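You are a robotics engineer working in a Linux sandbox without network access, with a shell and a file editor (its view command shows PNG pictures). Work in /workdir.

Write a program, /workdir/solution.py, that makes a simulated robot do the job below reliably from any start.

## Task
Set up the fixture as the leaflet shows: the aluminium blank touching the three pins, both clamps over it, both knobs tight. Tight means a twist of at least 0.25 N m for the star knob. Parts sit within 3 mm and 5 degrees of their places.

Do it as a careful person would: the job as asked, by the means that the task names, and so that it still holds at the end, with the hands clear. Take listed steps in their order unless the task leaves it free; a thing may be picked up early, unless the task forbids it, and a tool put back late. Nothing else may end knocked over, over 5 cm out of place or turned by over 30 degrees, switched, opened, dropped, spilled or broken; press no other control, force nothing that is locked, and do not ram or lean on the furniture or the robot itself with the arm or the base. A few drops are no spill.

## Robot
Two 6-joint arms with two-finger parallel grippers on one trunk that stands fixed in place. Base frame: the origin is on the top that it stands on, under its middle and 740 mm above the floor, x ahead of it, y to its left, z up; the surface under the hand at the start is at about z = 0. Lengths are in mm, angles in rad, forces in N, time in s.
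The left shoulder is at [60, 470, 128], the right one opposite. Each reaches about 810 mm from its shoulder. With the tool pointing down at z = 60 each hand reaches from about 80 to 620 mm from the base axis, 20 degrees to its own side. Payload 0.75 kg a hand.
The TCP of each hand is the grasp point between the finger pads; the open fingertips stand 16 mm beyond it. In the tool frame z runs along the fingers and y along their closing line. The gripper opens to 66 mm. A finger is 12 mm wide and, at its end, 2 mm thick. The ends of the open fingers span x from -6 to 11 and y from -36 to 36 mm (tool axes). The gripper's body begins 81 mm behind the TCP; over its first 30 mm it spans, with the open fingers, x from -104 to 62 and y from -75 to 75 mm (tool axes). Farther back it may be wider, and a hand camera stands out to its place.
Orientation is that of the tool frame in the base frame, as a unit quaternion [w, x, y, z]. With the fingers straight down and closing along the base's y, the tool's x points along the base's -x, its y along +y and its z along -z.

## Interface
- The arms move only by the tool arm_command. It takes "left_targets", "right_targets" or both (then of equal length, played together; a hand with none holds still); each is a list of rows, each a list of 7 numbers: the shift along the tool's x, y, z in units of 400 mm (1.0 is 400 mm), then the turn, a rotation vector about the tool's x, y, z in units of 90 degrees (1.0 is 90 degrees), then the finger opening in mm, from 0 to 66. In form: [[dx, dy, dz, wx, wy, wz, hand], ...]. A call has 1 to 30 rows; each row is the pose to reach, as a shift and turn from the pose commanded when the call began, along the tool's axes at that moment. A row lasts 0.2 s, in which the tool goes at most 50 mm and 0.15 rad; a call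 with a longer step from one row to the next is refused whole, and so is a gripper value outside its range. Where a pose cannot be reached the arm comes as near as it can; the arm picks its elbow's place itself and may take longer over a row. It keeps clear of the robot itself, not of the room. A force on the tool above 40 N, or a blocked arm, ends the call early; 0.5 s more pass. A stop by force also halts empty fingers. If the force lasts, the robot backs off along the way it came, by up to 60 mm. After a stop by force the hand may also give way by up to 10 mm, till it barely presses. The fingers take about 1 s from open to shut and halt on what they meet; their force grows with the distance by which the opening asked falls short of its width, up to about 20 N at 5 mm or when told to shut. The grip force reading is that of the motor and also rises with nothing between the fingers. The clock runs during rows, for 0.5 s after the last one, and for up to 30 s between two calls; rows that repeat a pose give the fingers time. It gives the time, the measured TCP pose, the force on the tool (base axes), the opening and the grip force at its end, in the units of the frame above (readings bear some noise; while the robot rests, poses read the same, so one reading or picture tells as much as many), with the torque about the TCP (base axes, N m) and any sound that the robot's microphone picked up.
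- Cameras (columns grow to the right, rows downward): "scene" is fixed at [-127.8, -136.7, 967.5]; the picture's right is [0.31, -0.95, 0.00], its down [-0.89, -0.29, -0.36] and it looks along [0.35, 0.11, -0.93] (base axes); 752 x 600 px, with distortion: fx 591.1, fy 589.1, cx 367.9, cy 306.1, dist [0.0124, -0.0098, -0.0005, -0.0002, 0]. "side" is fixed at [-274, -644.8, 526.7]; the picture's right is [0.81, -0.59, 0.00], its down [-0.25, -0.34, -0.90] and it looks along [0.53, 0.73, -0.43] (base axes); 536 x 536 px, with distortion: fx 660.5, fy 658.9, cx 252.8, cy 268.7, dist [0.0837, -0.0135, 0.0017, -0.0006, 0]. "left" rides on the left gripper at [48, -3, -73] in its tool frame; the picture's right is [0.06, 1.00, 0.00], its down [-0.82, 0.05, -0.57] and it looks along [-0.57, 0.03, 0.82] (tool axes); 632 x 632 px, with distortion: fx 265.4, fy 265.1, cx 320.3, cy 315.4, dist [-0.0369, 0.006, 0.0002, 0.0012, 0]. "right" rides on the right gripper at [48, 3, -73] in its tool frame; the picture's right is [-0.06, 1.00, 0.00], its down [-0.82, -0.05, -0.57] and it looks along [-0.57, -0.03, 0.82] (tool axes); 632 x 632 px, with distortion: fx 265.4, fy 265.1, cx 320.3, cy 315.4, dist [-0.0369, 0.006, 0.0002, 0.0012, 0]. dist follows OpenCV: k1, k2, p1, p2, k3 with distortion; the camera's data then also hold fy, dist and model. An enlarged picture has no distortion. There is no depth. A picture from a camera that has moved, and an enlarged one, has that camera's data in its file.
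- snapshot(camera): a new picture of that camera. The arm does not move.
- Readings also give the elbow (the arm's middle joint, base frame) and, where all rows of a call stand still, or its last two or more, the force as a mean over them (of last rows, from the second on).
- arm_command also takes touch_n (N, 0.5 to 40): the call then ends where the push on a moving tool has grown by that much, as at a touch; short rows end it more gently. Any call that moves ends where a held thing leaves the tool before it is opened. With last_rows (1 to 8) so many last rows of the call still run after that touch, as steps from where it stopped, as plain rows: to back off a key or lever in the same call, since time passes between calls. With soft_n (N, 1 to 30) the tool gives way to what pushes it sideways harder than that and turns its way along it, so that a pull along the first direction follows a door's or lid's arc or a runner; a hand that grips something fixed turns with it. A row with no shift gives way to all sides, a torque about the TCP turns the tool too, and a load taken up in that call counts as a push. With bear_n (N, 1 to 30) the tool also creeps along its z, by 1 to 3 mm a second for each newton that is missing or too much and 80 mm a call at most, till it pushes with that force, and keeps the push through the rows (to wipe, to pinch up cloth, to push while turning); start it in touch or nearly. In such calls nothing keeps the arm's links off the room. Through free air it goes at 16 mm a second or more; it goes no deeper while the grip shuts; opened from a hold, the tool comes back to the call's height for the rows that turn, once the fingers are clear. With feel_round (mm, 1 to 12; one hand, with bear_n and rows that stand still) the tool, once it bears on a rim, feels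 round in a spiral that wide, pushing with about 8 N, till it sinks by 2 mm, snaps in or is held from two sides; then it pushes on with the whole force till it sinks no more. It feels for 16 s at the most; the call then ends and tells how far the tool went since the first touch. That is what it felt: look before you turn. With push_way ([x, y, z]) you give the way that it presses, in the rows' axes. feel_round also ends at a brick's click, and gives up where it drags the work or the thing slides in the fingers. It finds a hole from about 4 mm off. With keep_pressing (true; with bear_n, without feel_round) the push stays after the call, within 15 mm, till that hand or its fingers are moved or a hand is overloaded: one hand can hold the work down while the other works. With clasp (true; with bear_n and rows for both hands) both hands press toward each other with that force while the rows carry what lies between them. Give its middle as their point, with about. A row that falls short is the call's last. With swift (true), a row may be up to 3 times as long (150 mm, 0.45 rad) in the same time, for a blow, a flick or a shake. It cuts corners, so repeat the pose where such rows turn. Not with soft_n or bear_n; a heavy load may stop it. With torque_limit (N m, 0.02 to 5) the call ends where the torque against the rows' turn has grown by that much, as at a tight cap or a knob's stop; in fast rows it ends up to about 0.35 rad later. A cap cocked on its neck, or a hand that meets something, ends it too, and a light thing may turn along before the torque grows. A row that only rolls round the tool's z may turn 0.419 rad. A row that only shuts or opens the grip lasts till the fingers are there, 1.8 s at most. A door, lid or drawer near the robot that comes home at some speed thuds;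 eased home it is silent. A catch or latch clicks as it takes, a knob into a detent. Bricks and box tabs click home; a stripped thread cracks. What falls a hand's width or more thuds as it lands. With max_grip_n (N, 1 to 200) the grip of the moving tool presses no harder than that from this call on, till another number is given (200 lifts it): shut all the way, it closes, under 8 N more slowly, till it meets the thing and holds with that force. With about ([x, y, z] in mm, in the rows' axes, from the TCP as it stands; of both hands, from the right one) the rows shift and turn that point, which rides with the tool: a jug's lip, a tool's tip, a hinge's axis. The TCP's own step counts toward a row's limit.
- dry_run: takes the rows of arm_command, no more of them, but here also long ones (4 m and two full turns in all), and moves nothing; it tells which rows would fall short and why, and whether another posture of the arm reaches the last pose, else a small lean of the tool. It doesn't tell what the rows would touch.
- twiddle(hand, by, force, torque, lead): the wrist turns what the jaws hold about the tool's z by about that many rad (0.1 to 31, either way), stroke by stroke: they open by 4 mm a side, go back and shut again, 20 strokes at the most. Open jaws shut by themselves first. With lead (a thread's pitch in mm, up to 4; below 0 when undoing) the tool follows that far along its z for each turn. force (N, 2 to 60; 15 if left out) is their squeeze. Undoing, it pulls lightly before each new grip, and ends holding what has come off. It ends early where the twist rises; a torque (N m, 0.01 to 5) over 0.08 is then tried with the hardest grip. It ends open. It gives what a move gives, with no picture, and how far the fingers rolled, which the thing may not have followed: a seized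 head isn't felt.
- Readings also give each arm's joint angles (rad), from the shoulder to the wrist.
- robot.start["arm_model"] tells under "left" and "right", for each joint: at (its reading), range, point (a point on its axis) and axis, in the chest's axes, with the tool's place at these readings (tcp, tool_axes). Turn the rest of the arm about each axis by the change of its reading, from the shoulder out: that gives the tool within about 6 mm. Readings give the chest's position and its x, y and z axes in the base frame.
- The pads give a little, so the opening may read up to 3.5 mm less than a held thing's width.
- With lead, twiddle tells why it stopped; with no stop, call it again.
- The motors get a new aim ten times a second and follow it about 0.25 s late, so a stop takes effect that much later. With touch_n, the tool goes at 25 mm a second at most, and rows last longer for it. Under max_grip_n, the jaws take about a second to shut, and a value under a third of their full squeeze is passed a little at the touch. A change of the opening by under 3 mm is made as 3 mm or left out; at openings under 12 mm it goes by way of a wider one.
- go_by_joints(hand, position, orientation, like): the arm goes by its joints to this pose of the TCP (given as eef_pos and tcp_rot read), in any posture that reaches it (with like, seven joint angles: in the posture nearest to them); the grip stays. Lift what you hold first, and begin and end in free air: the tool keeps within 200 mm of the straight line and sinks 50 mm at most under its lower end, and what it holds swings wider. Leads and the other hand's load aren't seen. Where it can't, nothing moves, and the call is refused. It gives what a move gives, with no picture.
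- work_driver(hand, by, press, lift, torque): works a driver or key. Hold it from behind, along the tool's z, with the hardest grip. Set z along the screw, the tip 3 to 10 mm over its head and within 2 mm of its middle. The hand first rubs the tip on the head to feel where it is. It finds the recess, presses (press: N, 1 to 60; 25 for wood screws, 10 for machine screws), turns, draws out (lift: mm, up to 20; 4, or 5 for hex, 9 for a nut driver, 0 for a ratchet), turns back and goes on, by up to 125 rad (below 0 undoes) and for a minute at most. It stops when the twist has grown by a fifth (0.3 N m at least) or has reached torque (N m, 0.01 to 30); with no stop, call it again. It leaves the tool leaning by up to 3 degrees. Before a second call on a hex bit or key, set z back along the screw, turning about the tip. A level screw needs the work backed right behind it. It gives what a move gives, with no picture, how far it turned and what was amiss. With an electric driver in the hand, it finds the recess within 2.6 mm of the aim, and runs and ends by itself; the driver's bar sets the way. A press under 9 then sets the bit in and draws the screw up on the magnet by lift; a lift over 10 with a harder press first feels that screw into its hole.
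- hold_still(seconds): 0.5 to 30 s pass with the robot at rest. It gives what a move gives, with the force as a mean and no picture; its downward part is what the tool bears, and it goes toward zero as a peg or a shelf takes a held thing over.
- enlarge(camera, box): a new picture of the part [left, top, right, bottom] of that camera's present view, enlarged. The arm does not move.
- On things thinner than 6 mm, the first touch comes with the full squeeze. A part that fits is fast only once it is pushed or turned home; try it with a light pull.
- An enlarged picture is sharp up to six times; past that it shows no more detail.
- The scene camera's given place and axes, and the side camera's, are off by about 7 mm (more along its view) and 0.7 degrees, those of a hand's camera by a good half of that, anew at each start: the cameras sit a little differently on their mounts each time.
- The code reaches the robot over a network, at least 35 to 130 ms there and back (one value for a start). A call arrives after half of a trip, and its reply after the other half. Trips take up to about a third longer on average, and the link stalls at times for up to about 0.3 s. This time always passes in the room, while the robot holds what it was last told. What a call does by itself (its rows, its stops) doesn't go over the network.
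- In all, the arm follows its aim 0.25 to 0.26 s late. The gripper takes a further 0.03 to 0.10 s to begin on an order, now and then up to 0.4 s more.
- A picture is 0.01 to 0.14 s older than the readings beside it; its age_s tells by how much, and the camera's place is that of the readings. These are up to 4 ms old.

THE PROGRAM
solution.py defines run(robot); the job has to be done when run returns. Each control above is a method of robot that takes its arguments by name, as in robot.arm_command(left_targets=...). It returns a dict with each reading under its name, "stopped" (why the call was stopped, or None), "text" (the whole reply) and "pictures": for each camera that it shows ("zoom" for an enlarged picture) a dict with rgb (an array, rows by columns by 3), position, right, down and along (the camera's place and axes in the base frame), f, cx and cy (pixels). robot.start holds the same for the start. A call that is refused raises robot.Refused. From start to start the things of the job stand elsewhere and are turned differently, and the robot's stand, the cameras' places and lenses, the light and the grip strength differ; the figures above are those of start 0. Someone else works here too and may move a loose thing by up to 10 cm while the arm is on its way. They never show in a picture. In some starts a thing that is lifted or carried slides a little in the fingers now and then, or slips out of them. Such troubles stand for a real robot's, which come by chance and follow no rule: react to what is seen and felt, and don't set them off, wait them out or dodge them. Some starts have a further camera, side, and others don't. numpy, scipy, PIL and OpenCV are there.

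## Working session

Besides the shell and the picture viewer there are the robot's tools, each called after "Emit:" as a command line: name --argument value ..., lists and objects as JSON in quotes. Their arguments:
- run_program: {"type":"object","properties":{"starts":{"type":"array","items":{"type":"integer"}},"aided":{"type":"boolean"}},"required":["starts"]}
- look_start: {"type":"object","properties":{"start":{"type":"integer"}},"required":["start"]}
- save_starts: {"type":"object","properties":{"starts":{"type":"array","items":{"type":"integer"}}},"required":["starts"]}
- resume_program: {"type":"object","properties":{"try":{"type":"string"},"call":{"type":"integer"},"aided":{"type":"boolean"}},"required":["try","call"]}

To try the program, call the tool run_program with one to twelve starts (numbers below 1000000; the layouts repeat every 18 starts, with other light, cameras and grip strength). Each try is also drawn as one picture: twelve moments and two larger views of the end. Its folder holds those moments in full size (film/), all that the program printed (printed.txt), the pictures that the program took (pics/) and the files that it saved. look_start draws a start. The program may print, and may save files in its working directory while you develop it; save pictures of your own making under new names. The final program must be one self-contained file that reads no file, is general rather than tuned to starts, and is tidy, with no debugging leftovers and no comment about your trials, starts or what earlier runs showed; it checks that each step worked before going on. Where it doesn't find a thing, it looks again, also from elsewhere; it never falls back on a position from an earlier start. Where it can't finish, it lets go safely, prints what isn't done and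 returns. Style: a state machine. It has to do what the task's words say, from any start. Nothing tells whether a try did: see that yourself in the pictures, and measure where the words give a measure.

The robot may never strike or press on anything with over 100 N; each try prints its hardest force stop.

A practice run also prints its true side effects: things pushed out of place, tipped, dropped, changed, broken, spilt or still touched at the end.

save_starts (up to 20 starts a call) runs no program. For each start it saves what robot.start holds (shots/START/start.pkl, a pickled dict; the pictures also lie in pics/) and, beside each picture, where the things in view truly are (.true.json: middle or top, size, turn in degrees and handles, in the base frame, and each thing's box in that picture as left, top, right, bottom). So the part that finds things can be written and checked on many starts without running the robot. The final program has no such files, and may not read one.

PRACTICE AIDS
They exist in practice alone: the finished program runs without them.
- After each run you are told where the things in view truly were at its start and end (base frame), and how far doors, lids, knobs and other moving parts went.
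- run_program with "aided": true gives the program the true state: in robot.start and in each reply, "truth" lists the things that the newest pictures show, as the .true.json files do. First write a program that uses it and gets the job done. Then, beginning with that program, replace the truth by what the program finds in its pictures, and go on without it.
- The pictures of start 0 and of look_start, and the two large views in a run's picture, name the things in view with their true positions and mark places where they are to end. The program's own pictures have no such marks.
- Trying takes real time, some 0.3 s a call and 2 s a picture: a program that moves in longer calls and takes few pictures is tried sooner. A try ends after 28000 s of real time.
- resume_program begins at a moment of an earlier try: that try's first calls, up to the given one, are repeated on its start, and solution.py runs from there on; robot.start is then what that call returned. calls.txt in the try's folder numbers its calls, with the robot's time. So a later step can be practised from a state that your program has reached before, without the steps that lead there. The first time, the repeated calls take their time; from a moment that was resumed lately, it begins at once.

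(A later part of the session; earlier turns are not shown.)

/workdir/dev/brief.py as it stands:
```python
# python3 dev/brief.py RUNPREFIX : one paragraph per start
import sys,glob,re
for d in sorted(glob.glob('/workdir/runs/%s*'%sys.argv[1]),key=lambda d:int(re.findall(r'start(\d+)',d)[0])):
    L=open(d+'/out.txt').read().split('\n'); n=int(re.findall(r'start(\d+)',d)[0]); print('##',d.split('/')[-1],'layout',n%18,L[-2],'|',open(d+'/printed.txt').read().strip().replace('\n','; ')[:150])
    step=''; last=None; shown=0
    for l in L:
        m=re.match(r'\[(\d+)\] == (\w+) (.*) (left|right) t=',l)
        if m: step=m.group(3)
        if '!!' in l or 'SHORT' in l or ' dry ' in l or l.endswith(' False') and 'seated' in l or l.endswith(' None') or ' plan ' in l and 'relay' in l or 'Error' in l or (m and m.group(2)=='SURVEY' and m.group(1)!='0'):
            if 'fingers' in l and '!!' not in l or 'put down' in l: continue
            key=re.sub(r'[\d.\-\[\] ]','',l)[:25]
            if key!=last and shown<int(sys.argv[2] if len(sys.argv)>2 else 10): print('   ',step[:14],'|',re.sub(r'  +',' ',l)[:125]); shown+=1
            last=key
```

```bash
cd /workdir && ls && wc -l src/*.py solution.py && python3 dev/brief.py 022 15 | cut -c1-170 | head -220
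```

```text
dev
pics
runs
shots
solution.py
src
start0
tmp
    13 src/00_head.py
   164 src/10_geometry.py
   187 src/20_things.py
   154 src/30_view.py
   230 src/40_arm.py
    71 src/50_plate.py
   140 src/52_parts.py
    72 src/55_rig.py
    74 src/60_terrain.py
   248 src/65_plan.py
   470 src/70_job.py
  1969 solution.py
  3792 total
## 022_start18 layout 0 [145]  settle 0 [-0.4  0.5  1. ] | 
     | [28] == SURVEY right t=46
## 022_start19 layout 1 [604] cpu 109 | 
    clamp on B6 | [272] dry left hand would fall short: row 6, 7 (row 6: the arm would meet the other arm; short by 83.0 mm and 0.122 rad; no c
    clamp on B6 | [273] plan left relay w 24 o 46 c 0 tilt 12 at [89.9 49.5 26.7] q [ 1.4 0.3 1.9 -0.3 0.8 -2. ] effort 10.4
## 022_start20 layout 2 [681] cpu 119 | 
    pin in A2 | [45] dry right hand would fall short: row 6, 7 (row 6: the arm would meet the other arm; short by 127.0 mm and 0.087 rad; no 
    pin in B1 | [138] plan left relay w 16 o 38 c 0 tilt 2 at [170.9 151.9 36.3] q [ 1.2 0.1 2.1 -0. 0.9 0.8] effort 0.1
    pin in B1 | [175] dry right hand would fall short: row 6, 7 (row 6: the arm would meet the other arm; short by 111.0 mm and 0.297 rad; no
    knob tight on  | [516] plan right relay w 38 o 60 c 0 tilt 0 at [ 414.5 -379.9 26.2] q [ 0.2 0.2 2. -0. 0.9 0.1] effort 0.0
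    knob tight on  | [558] dry left hand would fall short: row 5, 6, 7 (row 5: the arm would meet the other arm; short by 49.0 mm and 0.07 rad; no
     | [676] seated knob tight on B6 0.26 share 0.00 [-0.1 0. -0.3 -0. -0. 4.4] z 38.7 False
## 022_start25 layout 7 [731] cpu 118 | 
    clamp on B6 | [274] plan right relay w 12 o 21 c 0 tilt 29 at [ 353.3 -184.3 19.5] q [0.7 0.6 1.5 0.2 1.5 0.6] effort 22.8
    clamp on B6 | [387] dry left hand would fall short: row 5, 6, 7 (row 5: the arm would meet the other arm; short by 70.0 mm and 0.314 rad; n
    knob tight on  | [444] plan right relay w 38 o 60 c 0 tilt 0 at [ 368.3 -265.8 26.5] q [ 0.6 0.2 2. -0.1 0.9 0.8] effort 0.0
    knob tight on  | [483] dry left hand would fall short: row 5, 6, 7 (row 5: the arm would meet the other arm; short by 53.0 mm and 0.07 rad; no
    knob tight on  | [585] plan right relay w 33 o 55 c 0 tilt 0 at [ 317.4 -209.6 27.2] q [ 0.8 0.2 2. -0.1 0.9 -0.2] effort 0.0
    knob tight on  | [620] dry left hand would fall short: row 5, 6, 7 (row 5: the arm would meet the other arm; short by 50.0 mm and 0.07 rad; no
## 022_start26 layout 8 [628] cpu 111 | 
    blank against  | [198] !! Trouble the part is not where it was
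    clamp on B6 | [313] plan right relay w 24 o 46 c 4 tilt 3 at [ 491.4 -280.9 33.8] q [ 0.4 0.5 1.4 -0. 1.2 -0.2] effort 4.5
## 022_start27 layout 9 [560] cpu 109 | 
## 022_start28 layout 10 [647] cpu 114 | 
    pin in A2 | [44] dry right hand would fall short: row 6, 7 (row 6: the arm would meet the other arm; short by 108.0 mm and 0.087 rad; no 
    clamp on B6 | [304] plan right relay w 24 o 46 c 4 tilt 27 at [ 179.5 -223. 30.5] q [1. 0.2 2.1 0.2 1.3 0.4] effort 11.0
    clamp on B6 | [322] !! Stopped stopped in row 4 (right hand): the held thing left the tool; the commanded pose is now the measured one
    clamp on B6 | [330] plan right relay w 24 o 46 c 4 tilt 11 at [ 168.1 -228.7 34.8] q [ 1.1 0. 2.2 0.1 1.1 -2.6] effort 14.6
    clamp on B6 | [345] !! Stopped stopped in row 4 (right hand): the held thing left the tool; the commanded pose is now the measured one
     | [643] seated clamp on D3 0.78 share 1.00 [ 3.3 0.2 -0.3 0.1 0.2 -3.1] z -0.3 False
## 022_start29 layout 11 [613] cpu 124 | 
     | [18] == SURVEY right t=22
    knob tight on  | [353] plan right relay w 38 o 60 c 0 tilt 15 at [458.6 -14.6 25.5] q [ 0.9 0.8 1. -0. 1.1 -0. ] effort 0.8
    knob tight on  | [392] dry left hand would fall short: row 6, 7 (row 6: the arm would meet the other arm; short by 86.0 mm and 0.14 rad; no cl
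## 022_start32 layout 14 [129]  plate 0.84 714 [0.2 0.1 0.3 0.1 0.1 0. ] | 
    pin in A2 | [44] dry right hand would fall short: row 5, 6, 7 (row 5: the arm would meet the other arm; short by 32.0 mm and 0.017 rad; n
## 022_start33 layout 15 [554] cpu 106 | 
## 022_start35 layout 17 [572] cpu 105 | 
## 022_start40 layout 4 [608] cpu 113 | 
    blank against  | [181] plan left relay w 52 o 66.0 c 4 tilt 15 at [357.8 234.6 22.4] q [0.8 0.3 1.9 0.4 1. 1.2] effort 2.4
     | [604] seated knob tight on D3 0.27 share 0.03 [-0.1 0.1 -1.1 0.2 -0. 5.8] z 37.9 False
```

```bash
cd /workdir && cat src/00_head.py src/10_geometry.py src/20_things.py
```

```text
"""Sets up the fixture: pins in A2, A4 and B1, the blank against them, a clamp and a knob on each stud.

Everything is found with the hand cameras, by fitting models of the things to their edges. The plate
also serves to calibrate the arms. `Job`, at the end of the file, is the state machine.
"""
import enum
import functools
import itertools
import math

import cv2
import numpy as np
from scipy.spatial.transform import Rotation
# ---------------------------------------------------------------- geometry
# Poses are 4 x 4 matrices; lengths are in mm, angles in rad.

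X, Y, Z = np.eye(3)
DEG = math.pi / 180


def turn(vector):
    """The rotation matrix of a rotation vector."""
    return cv2.Rodrigues(np.asarray(vector, float))[0]


def turn_vector(matrix):
    return Rotation.from_matrix(matrix).as_rotvec()


def pose(place=(0, 0, 0), rotation=np.eye(3)):
    result = np.eye(4)
    result[:3, :3], result[:3, 3] = rotation, place
    return result


def level(x, y, z, yaw):
    return pose((x, y, z), turn(Z * yaw))


def inverse(T):
    return pose(-T[:3, :3].T @ T[:3, 3], T[:3, :3].T)


def carry(T, points):
    return np.asarray(points, float) @ T[:3, :3].T + T[:3, 3]


def moved(T, step):
    """T shifted by step[:3] and turned about its own origin by step[3:], both in the outer axes."""
    return pose(T[:3, 3] + step[:3], turn(step[3:]) @ T[:3, :3])


def shifted(T, shift):
    return pose(T[:3, 3] + shift, T[:3, :3])


def up(T, height):
    return shifted(T, Z * height)


def down(yaw):
    """The rotation of a tool that points straight down. At yaw 0 its camera is on the robot's side."""
    return turn(Z * yaw) @ np.diag([-1.0, 1, -1])


def spins(count):
    return [level(0, 0, 0, k * 2 * math.pi / count) for k in range(count)]


def step_between(A, B):
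    """The step with moved(A, step) == B."""
    return np.r_[B[:3, 3] - A[:3, 3], turn_vector(B[:3, :3] @ A[:3, :3].T)]


def yaw_of(T):
    return math.atan2(T[1, 0] - T[0, 1], T[0, 0] + T[1, 1])


def wrap(angle, period=2 * math.pi):
    return (angle + period / 2) % period - period / 2


def length(vector):
    return np.linalg.norm(vector, axis=-1)


def unit(vector):
    return vector / (length(vector)[..., None] + 1e-12)


def angle_between(a, b):
    return math.acos(np.clip(unit(a) @ unit(b), -1, 1))


def angle_about(axis, a, b):
    """The turn about the axis that takes direction a towards direction b."""
    return math.atan2(axis @ np.cross(a, b), a @ b - (a @ axis) * (b @ axis))


def swing(a, b):
    """The least rotation that takes direction a to direction b."""
    return turn(unit(np.cross(a, b)) * angle_between(a, b))


def spread(xy, z, tilt, yaw):
    """Standard deviations of a pose, from mm and degrees."""
    return np.array([xy, xy, z, tilt * DEG, tilt * DEG, yaw * DEG])


def ring(radius, z, count=24):
    angles = np.arange(count) * 2 * math.pi / count
    return np.c_[radius * np.cos(angles), radius * np.sin(angles), np.full(count, float(z))]


def oblong(x0, x1, y0, y1, z):
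    return np.array([[x0, y0, z], [x1, y0, z], [x1, y1, z], [x0, y1, z]], float)


def box(x0, x1, y0, y1, z0, z1):
    return [oblong(x0, x1, y0, y1, z) for z in (z0, z1)]


def rod(*steps):
    return [ring(radius, z) for radius, z in steps]


class Solid:
    """A body made of stacks of counter-clockwise outlines, each stack from the bottom up."""

    def __init__(self, *stacks):
        corners, self.faces, self.pieces = [], [], [np.concatenate(stack) for stack in stacks]
        for stack in stacks:
            count = len(stack[0])
            ids = len(corners) + np.arange(len(stack) * count).reshape(-1, count)
            corners += list(np.concatenate(stack))
            self.faces += [ids[0, ::-1], ids[-1]]
            self.faces += [np.array([low[k - 1], low[k], high[k], high[k - 1]])
                           for low, high in zip(ids, ids[1:]) for k in range(count)]
        self.corners = np.array(corners)
        polygons = [self.corners[face] for face in self.faces]
        self.middles = np.array([p.mean(0) for p in polygons])
        self.normals = unit(np.array([np.cross(p, np.roll(p, -1, 0)).sum(0) for p in polygons]))
        owner = {(a, b): k for k, face in enumerate(self.faces) for a, b in zip(face, np.roll(face, -1))}
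        self.edges = np.array([(a, b, k, owner[b, a]) for (a, b), k in owner.items()])

    def frame(self, spacing):
        """Points along all the edges, one for each cube of that size."""
        points = along_edges(*self.corners[self.edges[:, :2].T], spacing / 2)[0]
        return points[np.unique(np.round(points / spacing), axis=0, return_index=True)[1]]

    def facing(self, eye):
        return ((eye - self.middles) * self.normals).sum(1) > 0

    def contour(self, eye, spacing):
        """Points on the edges between faces seen and unseen from the eye, and their tangents."""
        seen = self.facing(eye)
        edges = self.edges[seen[self.edges[:, 2]] & ~seen[self.edges[:, 3]]]
        return along_edges(self.corners[edges[:, 0]], self.corners[edges[:, 1]], spacing)

    def paint(self, mask, pixels, eye, which=True):
        """Fills the silhouette of the body, or of some of its faces, into the mask, given its corners' pixels."""
        fixed = np.round(np.clip(pixels, -1e4, 1e4) * 16).astype(np.int32)
        for k in np.nonzero(self.facing(eye) & which)[0]:
            cv2.fillPoly(mask, [fixed[self.faces[k]]], 1, shift=4)
        return mask


def along_edges(starts, ends, spacing):
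    counts = np.maximum(1, np.round(length(ends - starts) / spacing)).astype(int)
    which = np.repeat(np.arange(len(counts)), counts)
    share = (np.arange(counts.sum()) - (np.cumsum(counts) - counts)[which] + 0.5) / counts[which]
    run = (ends - starts)[which]
    return starts[which] + share[:, None] * run, unit(run)


def along_loop(loop, spacing):
    return along_edges(loop, np.roll(loop, -1, 0), spacing)
# ---------------------------------------------------------------- the things of the job
# The plate's frame lies in the middle of its top face: x runs from column 1 to 6, y from row D to A.

PLATE_HALF = np.array([102.0, 73.0])
PLATE_HEIGHT = 16.0
STUD_HEIGHT = 48.0
SHANK = 13.0
BLANK_HALF = np.array([54.0, 26.0, 10.0])
CLAMP_HEIGHT = 32.0
KNOB_HEIGHT = 22.0
THREAD_START = 39.0                                 # a knob slides down its stud to this height
THREAD_LEAD = 1.25
OPEN = 66.0
PINCH = np.array([4.0, 0, 10])                      # the point of the tool that is laid on a part

LIGHT = np.array([0.33, 0.34, 0.33])                # weights of red, green and blue
DARK = np.array([0.0, -0.3, -0.7])
GOLD = np.array([0.6, 0.4, -1])
WARM = np.array([1.0, 0, -1])
GREEN = np.array([-1.0, 2, -1])


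def hole(name):
    return np.array([30.0 * int(name[1]) - 105, 45 - 30.0 * "ABCD".index(name[0]), 0])


PIN_HOLES = ("A2", "A4", "B1")
STUDS = {"D3": 90 * DEG, "B6": 180 * DEG}           # with the way that the clamp's nose points
HOLES = np.array([hole(row + column) for row in "ABCD" for column in "123456" if row + column not in STUDS])
LABELS = np.array([hole("A" + column) + 19.5 * Y for column in "123456"]
                  + [hole(row + "1") - 18 * X for row in "ABCD"])
BLANK_SEAT = pose((hole("B1")[0] + 8 + BLANK_HALF[0], hole("A2")[1] - 8 - BLANK_HALF[1], BLANK_HALF[2]))


class Grip:
    """A way to hold a part. `held` is the part's pose in the tool frame; `cost` marks a makeshift."""

    def __init__(self, held, width, seats, cost):
        self.held, self.width, self.seats, self.cost = held, width, seats, cost
        self.opening, self.release = min(OPEN, width + 22), width + 9

    def fits(self, width):
        """Whether fingers that read this width can be holding the part so."""
        return self.width - 4.5 < width < self.width + 3.5


def grips(point, across, width, seating=-1, cost=0, pinch=PINCH, step=15):
    """The grips across one direction of a part, all round it. Those within `seating` degrees can seat it."""
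    result = []
    for y, lean in itertools.product((across, -across), np.arange(-180, 180, step)):
        z = turn(across * lean * DEG) @ (Y if across[2] else -Z)
        rotation = np.array([np.cross(y, z), y, z]).T
        result.append(Grip(inverse(pose(point - rotation @ pinch, rotation)), width, abs(lean) <= seating, cost))
    return result


class Kind:
    """A kind of thing.

    shown: the piece that stands out in a picture; shade: tells its pixels from their tones;
    colour: the weights that make its edge; rims: loops on it, with the weights that drop towards their middle;
    symmetry: how many turns about z leave it the same; rests: for each way in which it can lie,
    what is up then, and how often it has to be turned over from there; wobble: how far it turns in the fingers.
    """

    def __init__(self, stacks, shown, colour, shade=None, rims=(), symmetry=1, rests=(), holds=(), wobble=3 * DEG):
        self.body, self.shown, self.colour, self.shade = Solid(*stacks), Solid(*shown), np.array(colour), shade
        self.rims, self.spins, self.grips = [(loop[::-1], drop) for loop, drop in rims], spins(symmetry), holds
        self.middle, self.wobble = (self.shown.corners.min(0) + self.shown.corners.max(0)) / 2, wobble
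        self.radius = length(self.body.corners - self.middle).max()
        self.rests, self.turnovers = {}, {}
        for rest, (top, self.turnovers[rest]) in dict(rests).items():
            rotation = swing(np.array(top, float), Z) if top[2] > -1 else turn(Y * math.pi)
            lowest = (self.body.corners @ rotation[2]).min()
            self.rests[rest] = pose([*-(rotation @ self.middle)[:2], -lowest], rotation)


def star(inset, z):
    angles = np.arange(48) * math.pi / 24
    radii = 16.6 + 2.4 * np.cos(6 * angles) - inset
    return np.c_[radii * np.cos(angles), radii * np.sin(angles), np.full(48, float(z))]


def strap(inset, z):
    side = np.array([[-24 + inset, 12 - inset], [32, 12 - inset], [46 - inset, 7 - 0.7 * inset]])
    return np.c_[np.r_[side * [1, -1], side[::-1]], np.full(6, float(z))]


def slab(z):
    corners = [[1, 1], [-1, 1], [-1, -1], [1, -1]] * (PLATE_HALF - 6)
    arcs = ring(6, z, 12)
    return np.concatenate([arcs[np.arange(3 * k, 3 * k + 4) % 12] + [*c, 0] for k, c in enumerate(corners)])


def is_gold(light, warm, green):
    return (warm > 0.3) & (green > 0.28 * warm + 0.03 - 0.5 * np.clip(light - 0.3, 0, 0.2))


def is_silver(light, warm, green):
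    return (light > -0.15) & (warm > 0.13) & (warm < 0.5) & (abs(green) < 0.15)


def is_red(light, warm, green):
    return (green < -0.35) & (warm > 0.45)


def is_grey(light, warm, green):
    return (light < 0.45) & (warm > 0.16) & (warm < 0.5) & (abs(green) < 0.17)


def is_table(light, warm, green):
    return (warm < 0.14) & (abs(green) < 0.14) & (1.5 * warm - light < 0.8)


PIN_HEAD = rod((8, SHANK), (8, 35.5), (6.5, 37))
PIN = Kind([rod((4, 0), (5, 1), (5, SHANK)), PIN_HEAD], [PIN_HEAD], GOLD, is_gold,
           rims=[(PIN_HEAD[1], -GOLD)], symmetry=24, rests={"upright": (Z, 0), "side": (X, 1)}, wobble=0.5 * DEG,
           holds=grips(27 * Z, Y, 16, seating=15) + grips(18 * Z, Y, 16, cost=2) + grips(33 * Z, Y, 16, cost=2)
           + grips(6 * Z, Y, 10, cost=4) + grips(18.5 * Z, Z, 37, cost=4))

BLANK = Kind([box(-54, 54, -26, 26, -10, 10)], [box(-54, 54, -26, 26, 9.7, 9.8)], (1, 0, 0), is_silver, symmetry=2,
             rests={"upright": (Z, 0)},
             holds=grips(5 * Z, Y, 52, seating=15) + [
                 grip for x in (-25, 25) for grip in grips(np.array([x, 0, 3]), Y, 52, cost=4)])

CLAMP_PARTS = [box(-24, -14, -12, 12, 0, 20),
               [strap(0.6, 20), strap(0, 20.6), strap(0, 31.4), strap(0.6, CLAMP_HEIGHT)]]
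CLAMP = Kind(CLAMP_PARTS, CLAMP_PARTS, (1, -0.6, -0.4), is_red,
             rests={"upright": ((-20, 0, 59.4), 0), "level": (Z, 0.3), "heel": (X, 1),
                    "left": (Y, 2), "right": (-Y, 2), "back": (-Z, 2)},
             holds=grips(np.array([8, 0, 28]), Y, 24, seating=15) + grips(np.array([14, 0, 26]), Z, 12)
             + [grip for x in (-17, 26) for grip in grips(np.array([x, 0, 26]), Y, 24, cost=4)]
             + grips(np.array([-19, 0, 16]), Z, 32, cost=4))

KNOB_STAR = [star(1, 10), star(0, 11), star(0, 21), star(1, KNOB_HEIGHT)]
KNOB = Kind([rod((10, 0), (10, 10)), KNOB_STAR], [KNOB_STAR], DARK, is_grey,
            rims=[(ring(4.5, 21), LIGHT), (ring(4.5, 1)[::-1], LIGHT)], symmetry=6,
            rests={"upright": (Z, 0), "side": (Y, 1), "leaning": ((0, 10.5, 6.5), 1), "back": (-Z, 2)},
            holds=grips(17 * Z, Y, 33, seating=0, pinch=10 * Z) + grips(16 * Z, X, 38, step=7.5))
SCREWING = next(grip for grip in KNOB.grips if grip.seats)

PLATE_SLAB = [slab(-PLATE_HEIGHT), slab(-0.8), slab(0) * [*(1 - 0.8 / PLATE_HALF), 1]]
PLATE = Kind([PLATE_SLAB], [PLATE_SLAB], DARK, rims=[(ring(5.2, -0.6, 16) + place, LIGHT) for place in HOLES])
STUD_RODS = Solid(*[[loop + hole(name) for loop in rod((4, 0), (4, STUD_HEIGHT))] for name in STUDS])


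class Step:
    """A step of the leaflet. The seats are the part's poses on the plate that do equally well.

    The part's tip meets its mate `entry` mm over the seat. It sits well if it is down and none of its
    probes lies more than `slack` mm aside, beyond the play that it has towards its `stops`.
    """

    def __init__(self, name, kind, seat, variants, entry, tip, probes, slack, stops=(0, 0)):
        self.name, self.kind, self.entry, self.slack = name, kind, entry, slack
        self.seats = [seat @ spin for spin in spins(variants)]
        self.tip, self.probes, self.stops = np.array(tip, float), np.array(probes, float), np.array(stops)

    def sits_well(self, seat, T, leeway=0.0):
        misses = carry(T, self.probes) - carry(seat, self.probes)
        aside = misses[:, :2] - self.stops * np.clip(misses[:, :2] * self.stops, 0, 2)
        return length(aside).max() < self.slack + leeway and -8 < misses[:, 2].mean() < 4 + leeway


STEPS = (
    [Step("pin in " + name, PIN, pose(hole(name) - SHANK * Z), 18, SHANK, (0, 0, 0), [25 * Z], 2.2)
     for name in PIN_HOLES]
    + [Step("blank against the pins", BLANK, BLANK_SEAT, 2, 24, (0, 0, -10), BLANK.shown.corners, 0.7, (-1, 1))]
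    + [Step("clamp on " + name, CLAMP, level(*hole(name), yaw), 1, STUD_HEIGHT - 20, 20 * Z,
            [(-24, 0, CLAMP_HEIGHT), (46, 0, CLAMP_HEIGHT)], 2.5)
       for name, yaw in STUDS.items()]
    + [Step("knob tight on " + name, KNOB, pose(hole(name) + THREAD_START * Z), 12, STUD_HEIGHT - THREAD_START,
            (0, 0, 0), [16 * Z], 2.5) for name in STUDS])

# A finger from its root to its tip, in the tool frame: z, least and most x, and how far its inner
# and its outer face stand out from the opening.
FINGER = np.array([[-70, -20, 20, 8.0, 26.0], [-52, -25, 26, 7.0, 25.5], [-45, -26, 29.5, 6.4, 25.5],
                   [-36, -21, 27, 5.5, 24.5], [-29, -18.2, 18.2, 4.8, 21.9], [16, -0.4, 9.4, -0.1, 1.3]])
# The rail, the camera, the bracket opposite to it, and the wrist.
GRIPPER = Solid(box(-40, 40, -75, 75, -111, -81), box(36, 62, -16, 16, -90, -62),
                box(-104, -35, -30, 30, -150, -81), box(-40, 40, -40, 40, -240, -111))


def fingers(opening):
    half = opening / 2
    return Solid([oblong(x0, x1, half + inner, half + outer, z) for z, x0, x1, inner, outer in FINGER],
                 [oblong(x0, x1, -half - outer, -half - inner, z) for z, x0, x1, inner, outer in FINGER])
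```

```bash
cd /workdir && cat src/30_view.py src/40_arm.py
```

```text
# ---------------------------------------------------------------- pictures

class View:
    """A picture and its camera. `hidden` marks the pixels that known things cover."""

    def __init__(self, picture, camera=None):
        self.picture, self.rgb = picture, np.asarray(picture["rgb"], np.float32)
        self.focal = np.array([picture["f"], picture.get("fy", picture["f"])])
        self.centre = np.array([picture["cx"], picture["cy"]])
        self.dist = np.array(picture.get("dist", np.zeros(5)), float)
        self.matrix = np.array([[self.focal[0], 0, self.centre[0]], [0, self.focal[1], self.centre[1]], [0, 0, 1]])
        self.camera = stated_camera(picture) if camera is None else camera
        self.hidden = np.zeros(self.rgb.shape[:2], np.uint8)

    def project(self, points):
        local = carry(inverse(self.camera), points)
        x, y = np.moveaxis(local[..., :2] / np.maximum(local[..., 2:], 1), -1, 0)
        k1, k2, p1, p2, k3 = self.dist
        r = np.minimum(x * x + y * y, 3.0)
        gain = 1 + r * (k1 + r * (k2 + r * k3))
        bent = [x * gain + 2 * p1 * x * y + p2 * (r + 2 * x * x), y * gain + p1 * (r + 2 * y * y) + 2 * p2 * x * y]
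        return np.stack(bent, -1) * self.focal + self.centre

    def ground(self, pixel, z):
        """Where the pixel's ray comes down to height z; far off if it never does."""
        flat = cv2.undistortPoints(np.array([[pixel]], float), self.matrix, self.dist).ravel()
        ray = self.camera[:3, :3] @ [*flat, 1]
        return self.camera[:3, 3] + ray * (self.camera[2, 3] - z) / max(-ray[2], 0.01)

    def eye(self, T):
        """The camera's place in the frame T."""
        return carry(inverse(T), self.camera[:3, 3])

    def scale(self, point):
        """Pixels to the mm at that point."""
        return self.focal[0] / max(carry(inverse(self.camera), point)[2], 20)

    def silhouette(self, solid, T):
        return solid.paint(np.zeros_like(self.hidden), self.project(carry(T, solid.corners)), self.eye(T))

    def hide(self, solid, T, margin=0.8):
        size = 2 * math.ceil(margin * self.scale(T[:3, 3])) + 1
        self.hidden |= cv2.dilate(self.silhouette(solid, T), np.ones((size, size), np.uint8))

    def tones(self):
        """How much lighter, warmer and greener than the blue table each pixel is, as logarithms."""
        shades = np.log(cv2.GaussianBlur(self.rgb, (0, 0), 0.6) + 6) @ np.float32([LIGHT, WARM, GREEN]).T
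        sample = shades[::4, ::4].reshape(-1, 3)
        sample = sample[sample[:, 0] > min(math.log(60), np.percentile(sample[:, 0], 70))]
        table = np.median(sample[sample[:, 1] <= np.percentile(sample[:, 1], 20)], 0)
        for _ in range(3):
            misses = np.abs((sample - table) / (0.5, 0.1, 0.08)).max(1)
            table = np.median(sample[misses <= max(1, misses.min())], 0)
        return np.moveaxis(shades - table, -1, 0)

    def colours(self, pixels):
        """The colours at an array of pixels of shape (rows, columns, 2); NaN where nothing is seen."""
        pixels = np.clip(pixels, -1e4, 1e4).astype(np.float32)
        rgb = cv2.remap(self.rgb, pixels, None, cv2.INTER_LINEAR, borderMode=cv2.BORDER_REPLICATE)
        rgb[cv2.remap(self.hidden, pixels, None, cv2.INTER_NEAREST, borderValue=1) > 0] = np.nan
        return rgb

    def chart(self, centre, half, z):
        """The picture as seen from straight above on the plane at height z, a pixel to the mm."""
        x, y = np.meshgrid(centre[0] + np.arange(-half, half + 1.0), centre[1] + np.arange(-half, half + 1.0))
        return self.colours(self.project(np.stack([x, y, np.full_like(x, z)], -1)))


def stated_camera(picture):
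    axes = np.array([picture["right"], picture["down"], picture["along"]]).T
    return pose(picture["position"], Rotation.from_matrix(axes).as_matrix())


class Sighting:
    """Where a thing was seen, the share of its edges that showed there, and the pose's weight matrix."""

    def __init__(self, T, score, weight, count):
        self.pose, self.score, self.weight, self.count = T, score, weight, count

    def matched(self):
        return self.score * self.count


def outline(view, kind, T):
    """The part's edges that the view should show: points, tangents and colour weights."""
    eye, spacing = view.eye(T), max(1.0, 3 / view.scale(T[:3, 3]))
    points, tangents = kind.shown.contour(eye, spacing)
    pixels, normals = edge_pixels(view, T, points, tangents)
    beyond = (pixels + 2.5 * normals).astype(np.float32)[None]
    outer = cv2.remap(view.silhouette(kind.shown, T), beyond, None, cv2.INTER_NEAREST)[0] == 0
    pieces = [(points[outer], tangents[outer], kind.colour)]
    pieces += [(*along_loop(loop, spacing), drop) for loop, drop in kind.rims
               if unit(eye - loop.mean(0)) @ unit(np.cross(loop[1] - loop[0], loop[0] - loop[-1])) > 0.5]
    return [np.concatenate(column) for column in zip(*[(p, t, np.tile(c, (len(p), 1))) for p, t, c in pieces])]


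def edge_pixels(view, T, points, tangents):
    """The pixels of edge points, and the edges' outward normals in the picture."""
    pixels = view.project(carry(T, points))
    along = unit(view.project(carry(T, points + 0.05 * tangents)) - pixels)
    return pixels, along[:, ::-1] * [-1, 1]


def seek_edges(view, pixels, normals, colours, reach):
    """How far along its normal each edge lies from where it was expected, and how strong it is."""
    step = max(0.5, reach / 8)
    count = math.ceil(reach / step) + 1
    offsets = np.arange(-count - 2, count + 3) * step
    lines = pixels[:, None] + normals[:, None] * offsets[:, None]
    aside = normals[:, None, ::-1] * [-1, 1]
    profile = sum((view.colours(lines + k * aside) * colours[:, None]).sum(-1) for k in (-1, 0, 1)) / 3
    seen = np.isfinite(profile[:, count:count + 5]).all(1)
    drop = np.nan_to_num(profile[:, :-4] + profile[:, 1:-3] - profile[:, 3:-1] - profile[:, 4:]) / 2
    offsets = offsets[2:-2]
    inner = drop[:, 1:-1]
    peaks = inner * (inner >= drop[:, :-2]) * (inner >= drop[:, 2:])
    best = np.argmax(peaks * np.exp(-0.7 * (offsets[1:-1] / reach) ** 2), 1)
    rows = np.arange(len(best))
    before, peak, after = drop[rows, best], drop[rows, best + 1], drop[rows, best + 2]
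    shift = 0.5 * (before - after) / np.minimum(before - 2 * peak + after, -1e-6)
    return offsets[best + 1] + step * np.clip(shift, -1, 1), peaks[rows, best] * seen, seen


def fit(view, kind, start, sigma, reaches=(3, 1.5, 0.8, 0.5), pivot=(0, 0, 0), edges=outline):
    """Moves the thing's model onto its edges. Its pose about the pivot is expected within sigma of start."""
    T, score, stiffness, count, pivot = start, 0.0, np.zeros((6, 6)), 0, pose(pivot)
    pull = np.diag(1 / np.asarray(sigma) ** 2)
    for reach in reaches:
        points, tangents, colours = edges(view, kind, T)
        if len(points) < 12:
            return Sighting(T, 0.0, stiffness, 0)
        scale = view.scale(T[:3, 3])
        reach = max(1.5, reach * scale)
        pixels, normals = edge_pixels(view, T, points, tangents)
        offsets, strengths, seen = seek_edges(view, pixels, normals, colours, reach)
        count = int(seen.sum())
        if count < 12:
            return Sighting(T, 0.0, stiffness, count)
        places = carry(T, points)
        slope = np.stack([((view.project(places + 0.01 * axis) - pixels) * normals).sum(1) / 0.01
                          for axis in (X, Y, Z)], 1)
        jacobian = np.c_[slope, np.cross(places - (T @ pivot)[:3, 3], slope)]
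        trust = np.clip((strengths - 2.5) / 8, 0, 1) / (0.6 + 0.2 * scale) ** 2
        home, step = step_between(T @ pivot, start @ pivot), np.zeros(6)
        for width in (1.0, 0.7, 0.5, 0.35, 0.3):
            misses = offsets - jacobian @ step
            weights = trust / (1 + (misses / (width * reach)) ** 2) ** 2
            stiffness = jacobian.T @ (jacobian * weights[:, None])
            step = np.linalg.solve(stiffness + pull, jacobian.T @ (weights * offsets) + pull @ home)
        T = moved(T @ pivot, step) @ inverse(pivot)
        near = np.abs(offsets - jacobian @ step) < max(0.8, 0.4 * scale)
        score = float((near & (strengths > 4)).sum() / count)
    return Sighting(T, score, stiffness, count)
# ---------------------------------------------------------------- the arms

JOINTS = [0, 1, 3, 4, 5, 6]                         # the readings that belong to a real joint
PLAY = np.array([3.3, 2.8, 2.0, 1.5, 0.8, 3.0]) / 1000      # most of what friction keeps an unloaded joint back
STILL = np.array([0.7, 0.5, 0.7, 2.0, 1.0, 4.0]) / 1000     # smaller turns are left out
SAG = 3.8e-5                                        # how far a joint gives, for each mm of its lever to the wrist
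FAST, CARRYING, CAREFUL, SLOW = 40.0, 16.0, 12.0, 2.5       # paces, in mm a row


class Trouble(Exception):
    """Something did not go as planned."""


class Stopped(Trouble):
    """A move was cut short."""


class Chain:
    """The kinematics of an arm. `offsets` are the calibrated errors of its joint readings."""

    def __init__(self, start, side):
        model = start["arm_model"][side]
        chest = pose(start["chest position"], np.array(start["chest axes"]).T)
        self.zero, self.limits = np.array(model["at"])[JOINTS], np.array(model["range"])[JOINTS]
        self.points = carry(chest, np.array(model["point"])[JOINTS])
        self.axes = unit(np.array(model["axis"])[JOINTS] @ chest[:3, :3].T)
        self.home = chest @ pose(model["tcp"], Rotation.from_matrix(np.array(model["tool_axes"]).T).as_matrix())
        self.shoulder, elbow, self.wrist = self.points[[1, 2, 4]]
        self.upper, self.fore = elbow - self.shoulder, self.wrist - elbow
        for k, outward in ((3, self.fore), (5, self.home[:3, 2])):      # both arms are to roll the same way round
            if self.axes[k] @ outward < 0:
                self.axes[k], self.zero[k], self.limits[k] = -self.axes[k], -self.zero[k], -self.limits[k, ::-1]
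        self.offsets = np.zeros(6)

    def links(self, q):
        """How each link has moved from where the model has it."""
        frames = [np.eye(4)]
        for point, axis, angle in zip(self.points, self.axes, q + self.offsets - self.zero):
            rotation = turn(axis * angle)
            frames.append(frames[-1] @ pose(point - rotation @ point, rotation))
        return frames[1:]

    def forward(self, q):
        return self.links(q)[-1] @ self.home

    def twists(self, q, point):
        """The step that each joint's turn gives to a pose at that point, as columns."""
        links = self.links(q)
        axes = np.array([T[:3, :3] @ axis for T, axis in zip(links, self.axes)])
        points = np.array([carry(T, p) for T, p in zip(links, self.points)])
        return np.c_[np.cross(axes, point - points), axes].T

    def backward(self, T):
        """The joint angles for a tool pose, elbow up, and the mm of reach that are to spare."""
        change = T @ inverse(self.home)
        out = carry(change, self.wrist) - self.shoulder
        upper, fore, axes = length(self.upper), length(self.fore), self.axes
        bend = math.acos(np.clip((out @ out - upper ** 2 - fore ** 2) / (2 * upper * fore), -1, 0.999))
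        angles = np.zeros(6)
        angles[0] = angle_about(axes[0], self.upper + self.fore, out)
        angles[2] = bend - angle_about(axes[2], self.upper, self.fore)
        base, elbow = turn(axes[0] * angles[0]), turn(axes[2] * angles[2])
        angles[1] = angle_about(axes[1], self.upper + elbow @ self.fore, base.T @ out)
        rest = (base @ turn(axes[1] * angles[1]) @ elbow).T @ change[:3, :3]
        angles[4] = angle_between(axes[3], rest @ axes[5]) - angle_between(axes[3], axes[5])
        pitch = turn(axes[4] * angles[4])
        angles[3] = angle_about(axes[3], pitch @ axes[5], rest @ axes[5])
        angles[5] = angle_about(axes[5], axes[4], (turn(axes[3] * angles[3]) @ pitch).T @ rest @ axes[4])
        return wrap(angles + self.zero - self.offsets), upper + fore - length(out)

    def room(self, q):
        """The least angle that any joint is from its stop."""
        return min((q - self.limits[:, 0]).min(), (self.limits[:, 1] - q).min())

    def outward(self, T):
        """The level way from the shoulder to the wrist, with the tool at T."""
        return (carry(T @ inverse(self.home), self.wrist) - self.shoulder) * [1, 1, 0]

    def path(self, q, goals, pace):
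        """Joint angles that take the TCP along straight lines from where q has it through the goals."""
        path = [q]
        for goal in goals:
            q = path[-1]
            start, end = self.forward(q), self.backward(goal)[0]
            shift = goal[:3, 3] - start[:3, 3]
            count = math.ceil(max(length(shift) / pace, np.abs(end - q).max() / min(0.11, pace / 50), 1))
            for share in np.arange(1, count + 1) / count:
                between = q + share * (end - q)
                step = self.backward(pose(start[:3, 3] + share * shift, self.forward(between)[:3, :3]))[0]
                path.append(between + wrap(step - between))
        return path[1:]


class Arm:
    """An arm with its gripper and camera. `slack` is the side of its play at which each joint stands."""

    def __init__(self, robot, side):
        self.robot, self.side, self.chain = robot, side, Chain(robot.start, side)
        self.slack, self.opening, self.strain = np.zeros(6), OPEN, 0.0
        self.read(robot.start)
        self.mount = inverse(self.tool) @ stated_camera(robot.start["pictures"][side])
        self.sign = np.sign(self.chain.shoulder[1])
        self.parking = pose(self.chain.shoulder * [1, 1, 0] + [220, 0, 280], down(0))

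    def read(self, reply):
        w, x, y, z = reply[self.side + "_tcp_rot"]
        read = pose(reply[self.side + "_eef_pos"], Rotation.from_quat([x, y, z, w]).as_matrix())
        self.q = self.chain.backward(read)[0] + self.chain.offsets
        self.width, self.force = reply[self.side + "_grip_width"], np.array(reply[self.side + "_force"])
        self.twist = reply[self.side + "_moment"][2]

    @property
    def tool(self):
        return self.chain.forward(self.q)

    def go(self, *goals, pace=FAST):
        """Moves along straight lines through the goals."""
        self.follow(self.chain.path(self.q, goals, pace))

    def aim(self, goal, tip):
        """The goal for a tip that rides with the tool, with a turn too small to matter left out."""
        if length(step_between(self.tool, goal)[3:]) > 0.7 * DEG:
            return goal
        return shifted(self.tool, carry(goal, tip) - carry(self.tool, tip))

    def settle(self, goal, tip=PINCH, within=0.5):
        """Creeps up on the goal until the tip is there, to a finer measure sideways than in height."""
        for slack in within * np.array([1, 1, 1, 1.2, 1.4, 1.6, 1.8, 2.0]):
            miss = step_between(self.tool, self.aim(goal, tip))
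            if length(miss[:2]) < slack and abs(miss[2]) < 2.5 * slack and length(miss[3:]) < 2 * slack * DEG:
                break
            self.go(self.aim(goal, tip), pace=CAREFUL)

    def press(self, goal, tip=PINCH, lag=6.0):
        """Lowers the tip to the goal in short steps, till it is there or bears on something.

        The arm gives like a spring, so it bears the harder the more it lags. Returns the height that is left.
        """
        def left():
            return (carry(self.tool, tip) - carry(goal, tip))[2]

        self.strain = 0.0
        for _ in range(40):
            before, push = left(), self.force[2] - 2.5
            if before < 0.5 or self.strain > lag + (4 if push > 2 else 10) or (self.strain >= lag and push > 0.8 * lag):
                break
            step = min(4.0, max(before, 1.5), max(lag + 1 - self.strain, 1.5))
            self.go(self.aim(up(goal, before - step), tip), pace=SLOW)
            self.strain = max(0.0, self.strain + step - 1.25 * (before - left()))
        return left()

    def ease(self):
        """Takes back most of the lag that `press` has left, without moving."""
        if self.strain > 2:
            self.send([self.q] + [self.chain.backward(up(self.tool, self.strain - 1))[0]] * 2)
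        self.strain = 0.0

    def roll(self, angle, pace=0.4, **options):
        """Turns the last joint alone."""
        way = math.copysign(1, angle)
        angle += (way - self.slack[5]) * PLAY[5]
        self.slack[5] = way
        shares = np.linspace(0, 1, math.ceil(abs(angle) / pace) + 1)
        self.send([self.q + np.eye(6)[5] * angle * share for share in [*shares, 1]], **options)

    def follow(self, path):
        """Runs through joint angles, with each command ahead of its joint by the sag and the play."""
        way = np.where(np.abs(np.array(path) - self.q).max(0) > STILL, self.slack, 0)
        reached, commands = self.q, [self.command(self.q, self.slack)]
        for q in path:
            moving = np.abs(q - reached) > STILL
            way, reached = np.where(moving, np.sign(q - reached), way), np.where(moving, q, reached)
            command = self.command(reached, way)
            step = step_between(self.chain.forward(commands[-1]), self.chain.forward(command))
            count = math.ceil(max(length(step[:3]) / 47, length(step[3:]) / 0.14, 1))
            commands += list(np.linspace(commands[-1], command, count + 1)[1:])
        commands += [commands[-1]] * 2
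        self.slack = way
        for first in range(0, len(commands) - 1, 30):
            self.send(commands[first:first + 31])

    def command(self, q, slack):
        sag = SAG * self.chain.twists(q, carry(self.chain.links(q)[3], self.chain.wrist))[2]
        return q + sag + slack * (PLAY + 0.28 * np.abs(sag))

    def rows(self, commands):
        """The rows that lead from the first of these joint angles through the others."""
        poses = [self.chain.forward(q - self.chain.offsets) for q in commands]
        rows, last = [], np.zeros(3)
        for step in (inverse(poses[0]) @ T for T in poses[1:]):
            vector = turn_vector(step[:3, :3])
            last = min(vector, vector - 2 * math.pi * unit(vector), key=lambda other: length(other - last))
            rows.append(np.r_[step[:3, 3] / 400, last / (90 * DEG), self.opening].tolist())
        return {self.side + "_targets": rows}

    def send(self, commands, **options):
        reply = self.robot.arm_command(**self.rows(commands), **options)
        self.read(reply)
        if reply["stopped"]:
            self.slack, self.strain = np.zeros(6), 0.0
            raise Stopped(reply["stopped"])

    def reaches(self, goal):
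        """Whether the robot itself agrees that the tool can come down to the goal, once the other arm is parked."""
        over, there = (self.chain.backward(T)[0] for T in (up(goal, 30), goal))
        text = self.robot.dry_run(**self.rows([*np.linspace(self.q, over, 7), there]))["text"]
        return "fall short" not in text or "the other arm" in text

    def grip(self, opening):
        self.opening = float(opening)
        self.send([self.q] * 4)


class Shot:
    """A hand camera's picture with the readings it was taken at, so that it follows later calibration."""

    def __init__(self, arm):
        self.arm, self.q, self.width = arm, arm.q, arm.width
        self.picture = arm.robot.snapshot(camera=arm.side)["pictures"][arm.side]

    @property
    def tool(self):
        return self.arm.chain.forward(self.q)

    def view(self, covers=(), margin=0.8):
        """The view, with the fingers and the given solids hidden."""
        view = View(self.picture, self.tool @ self.arm.mount)
        for solid, T in [(fingers(self.width), self.tool), *covers]:
            view.hide(solid, T, margin)
        return view
```

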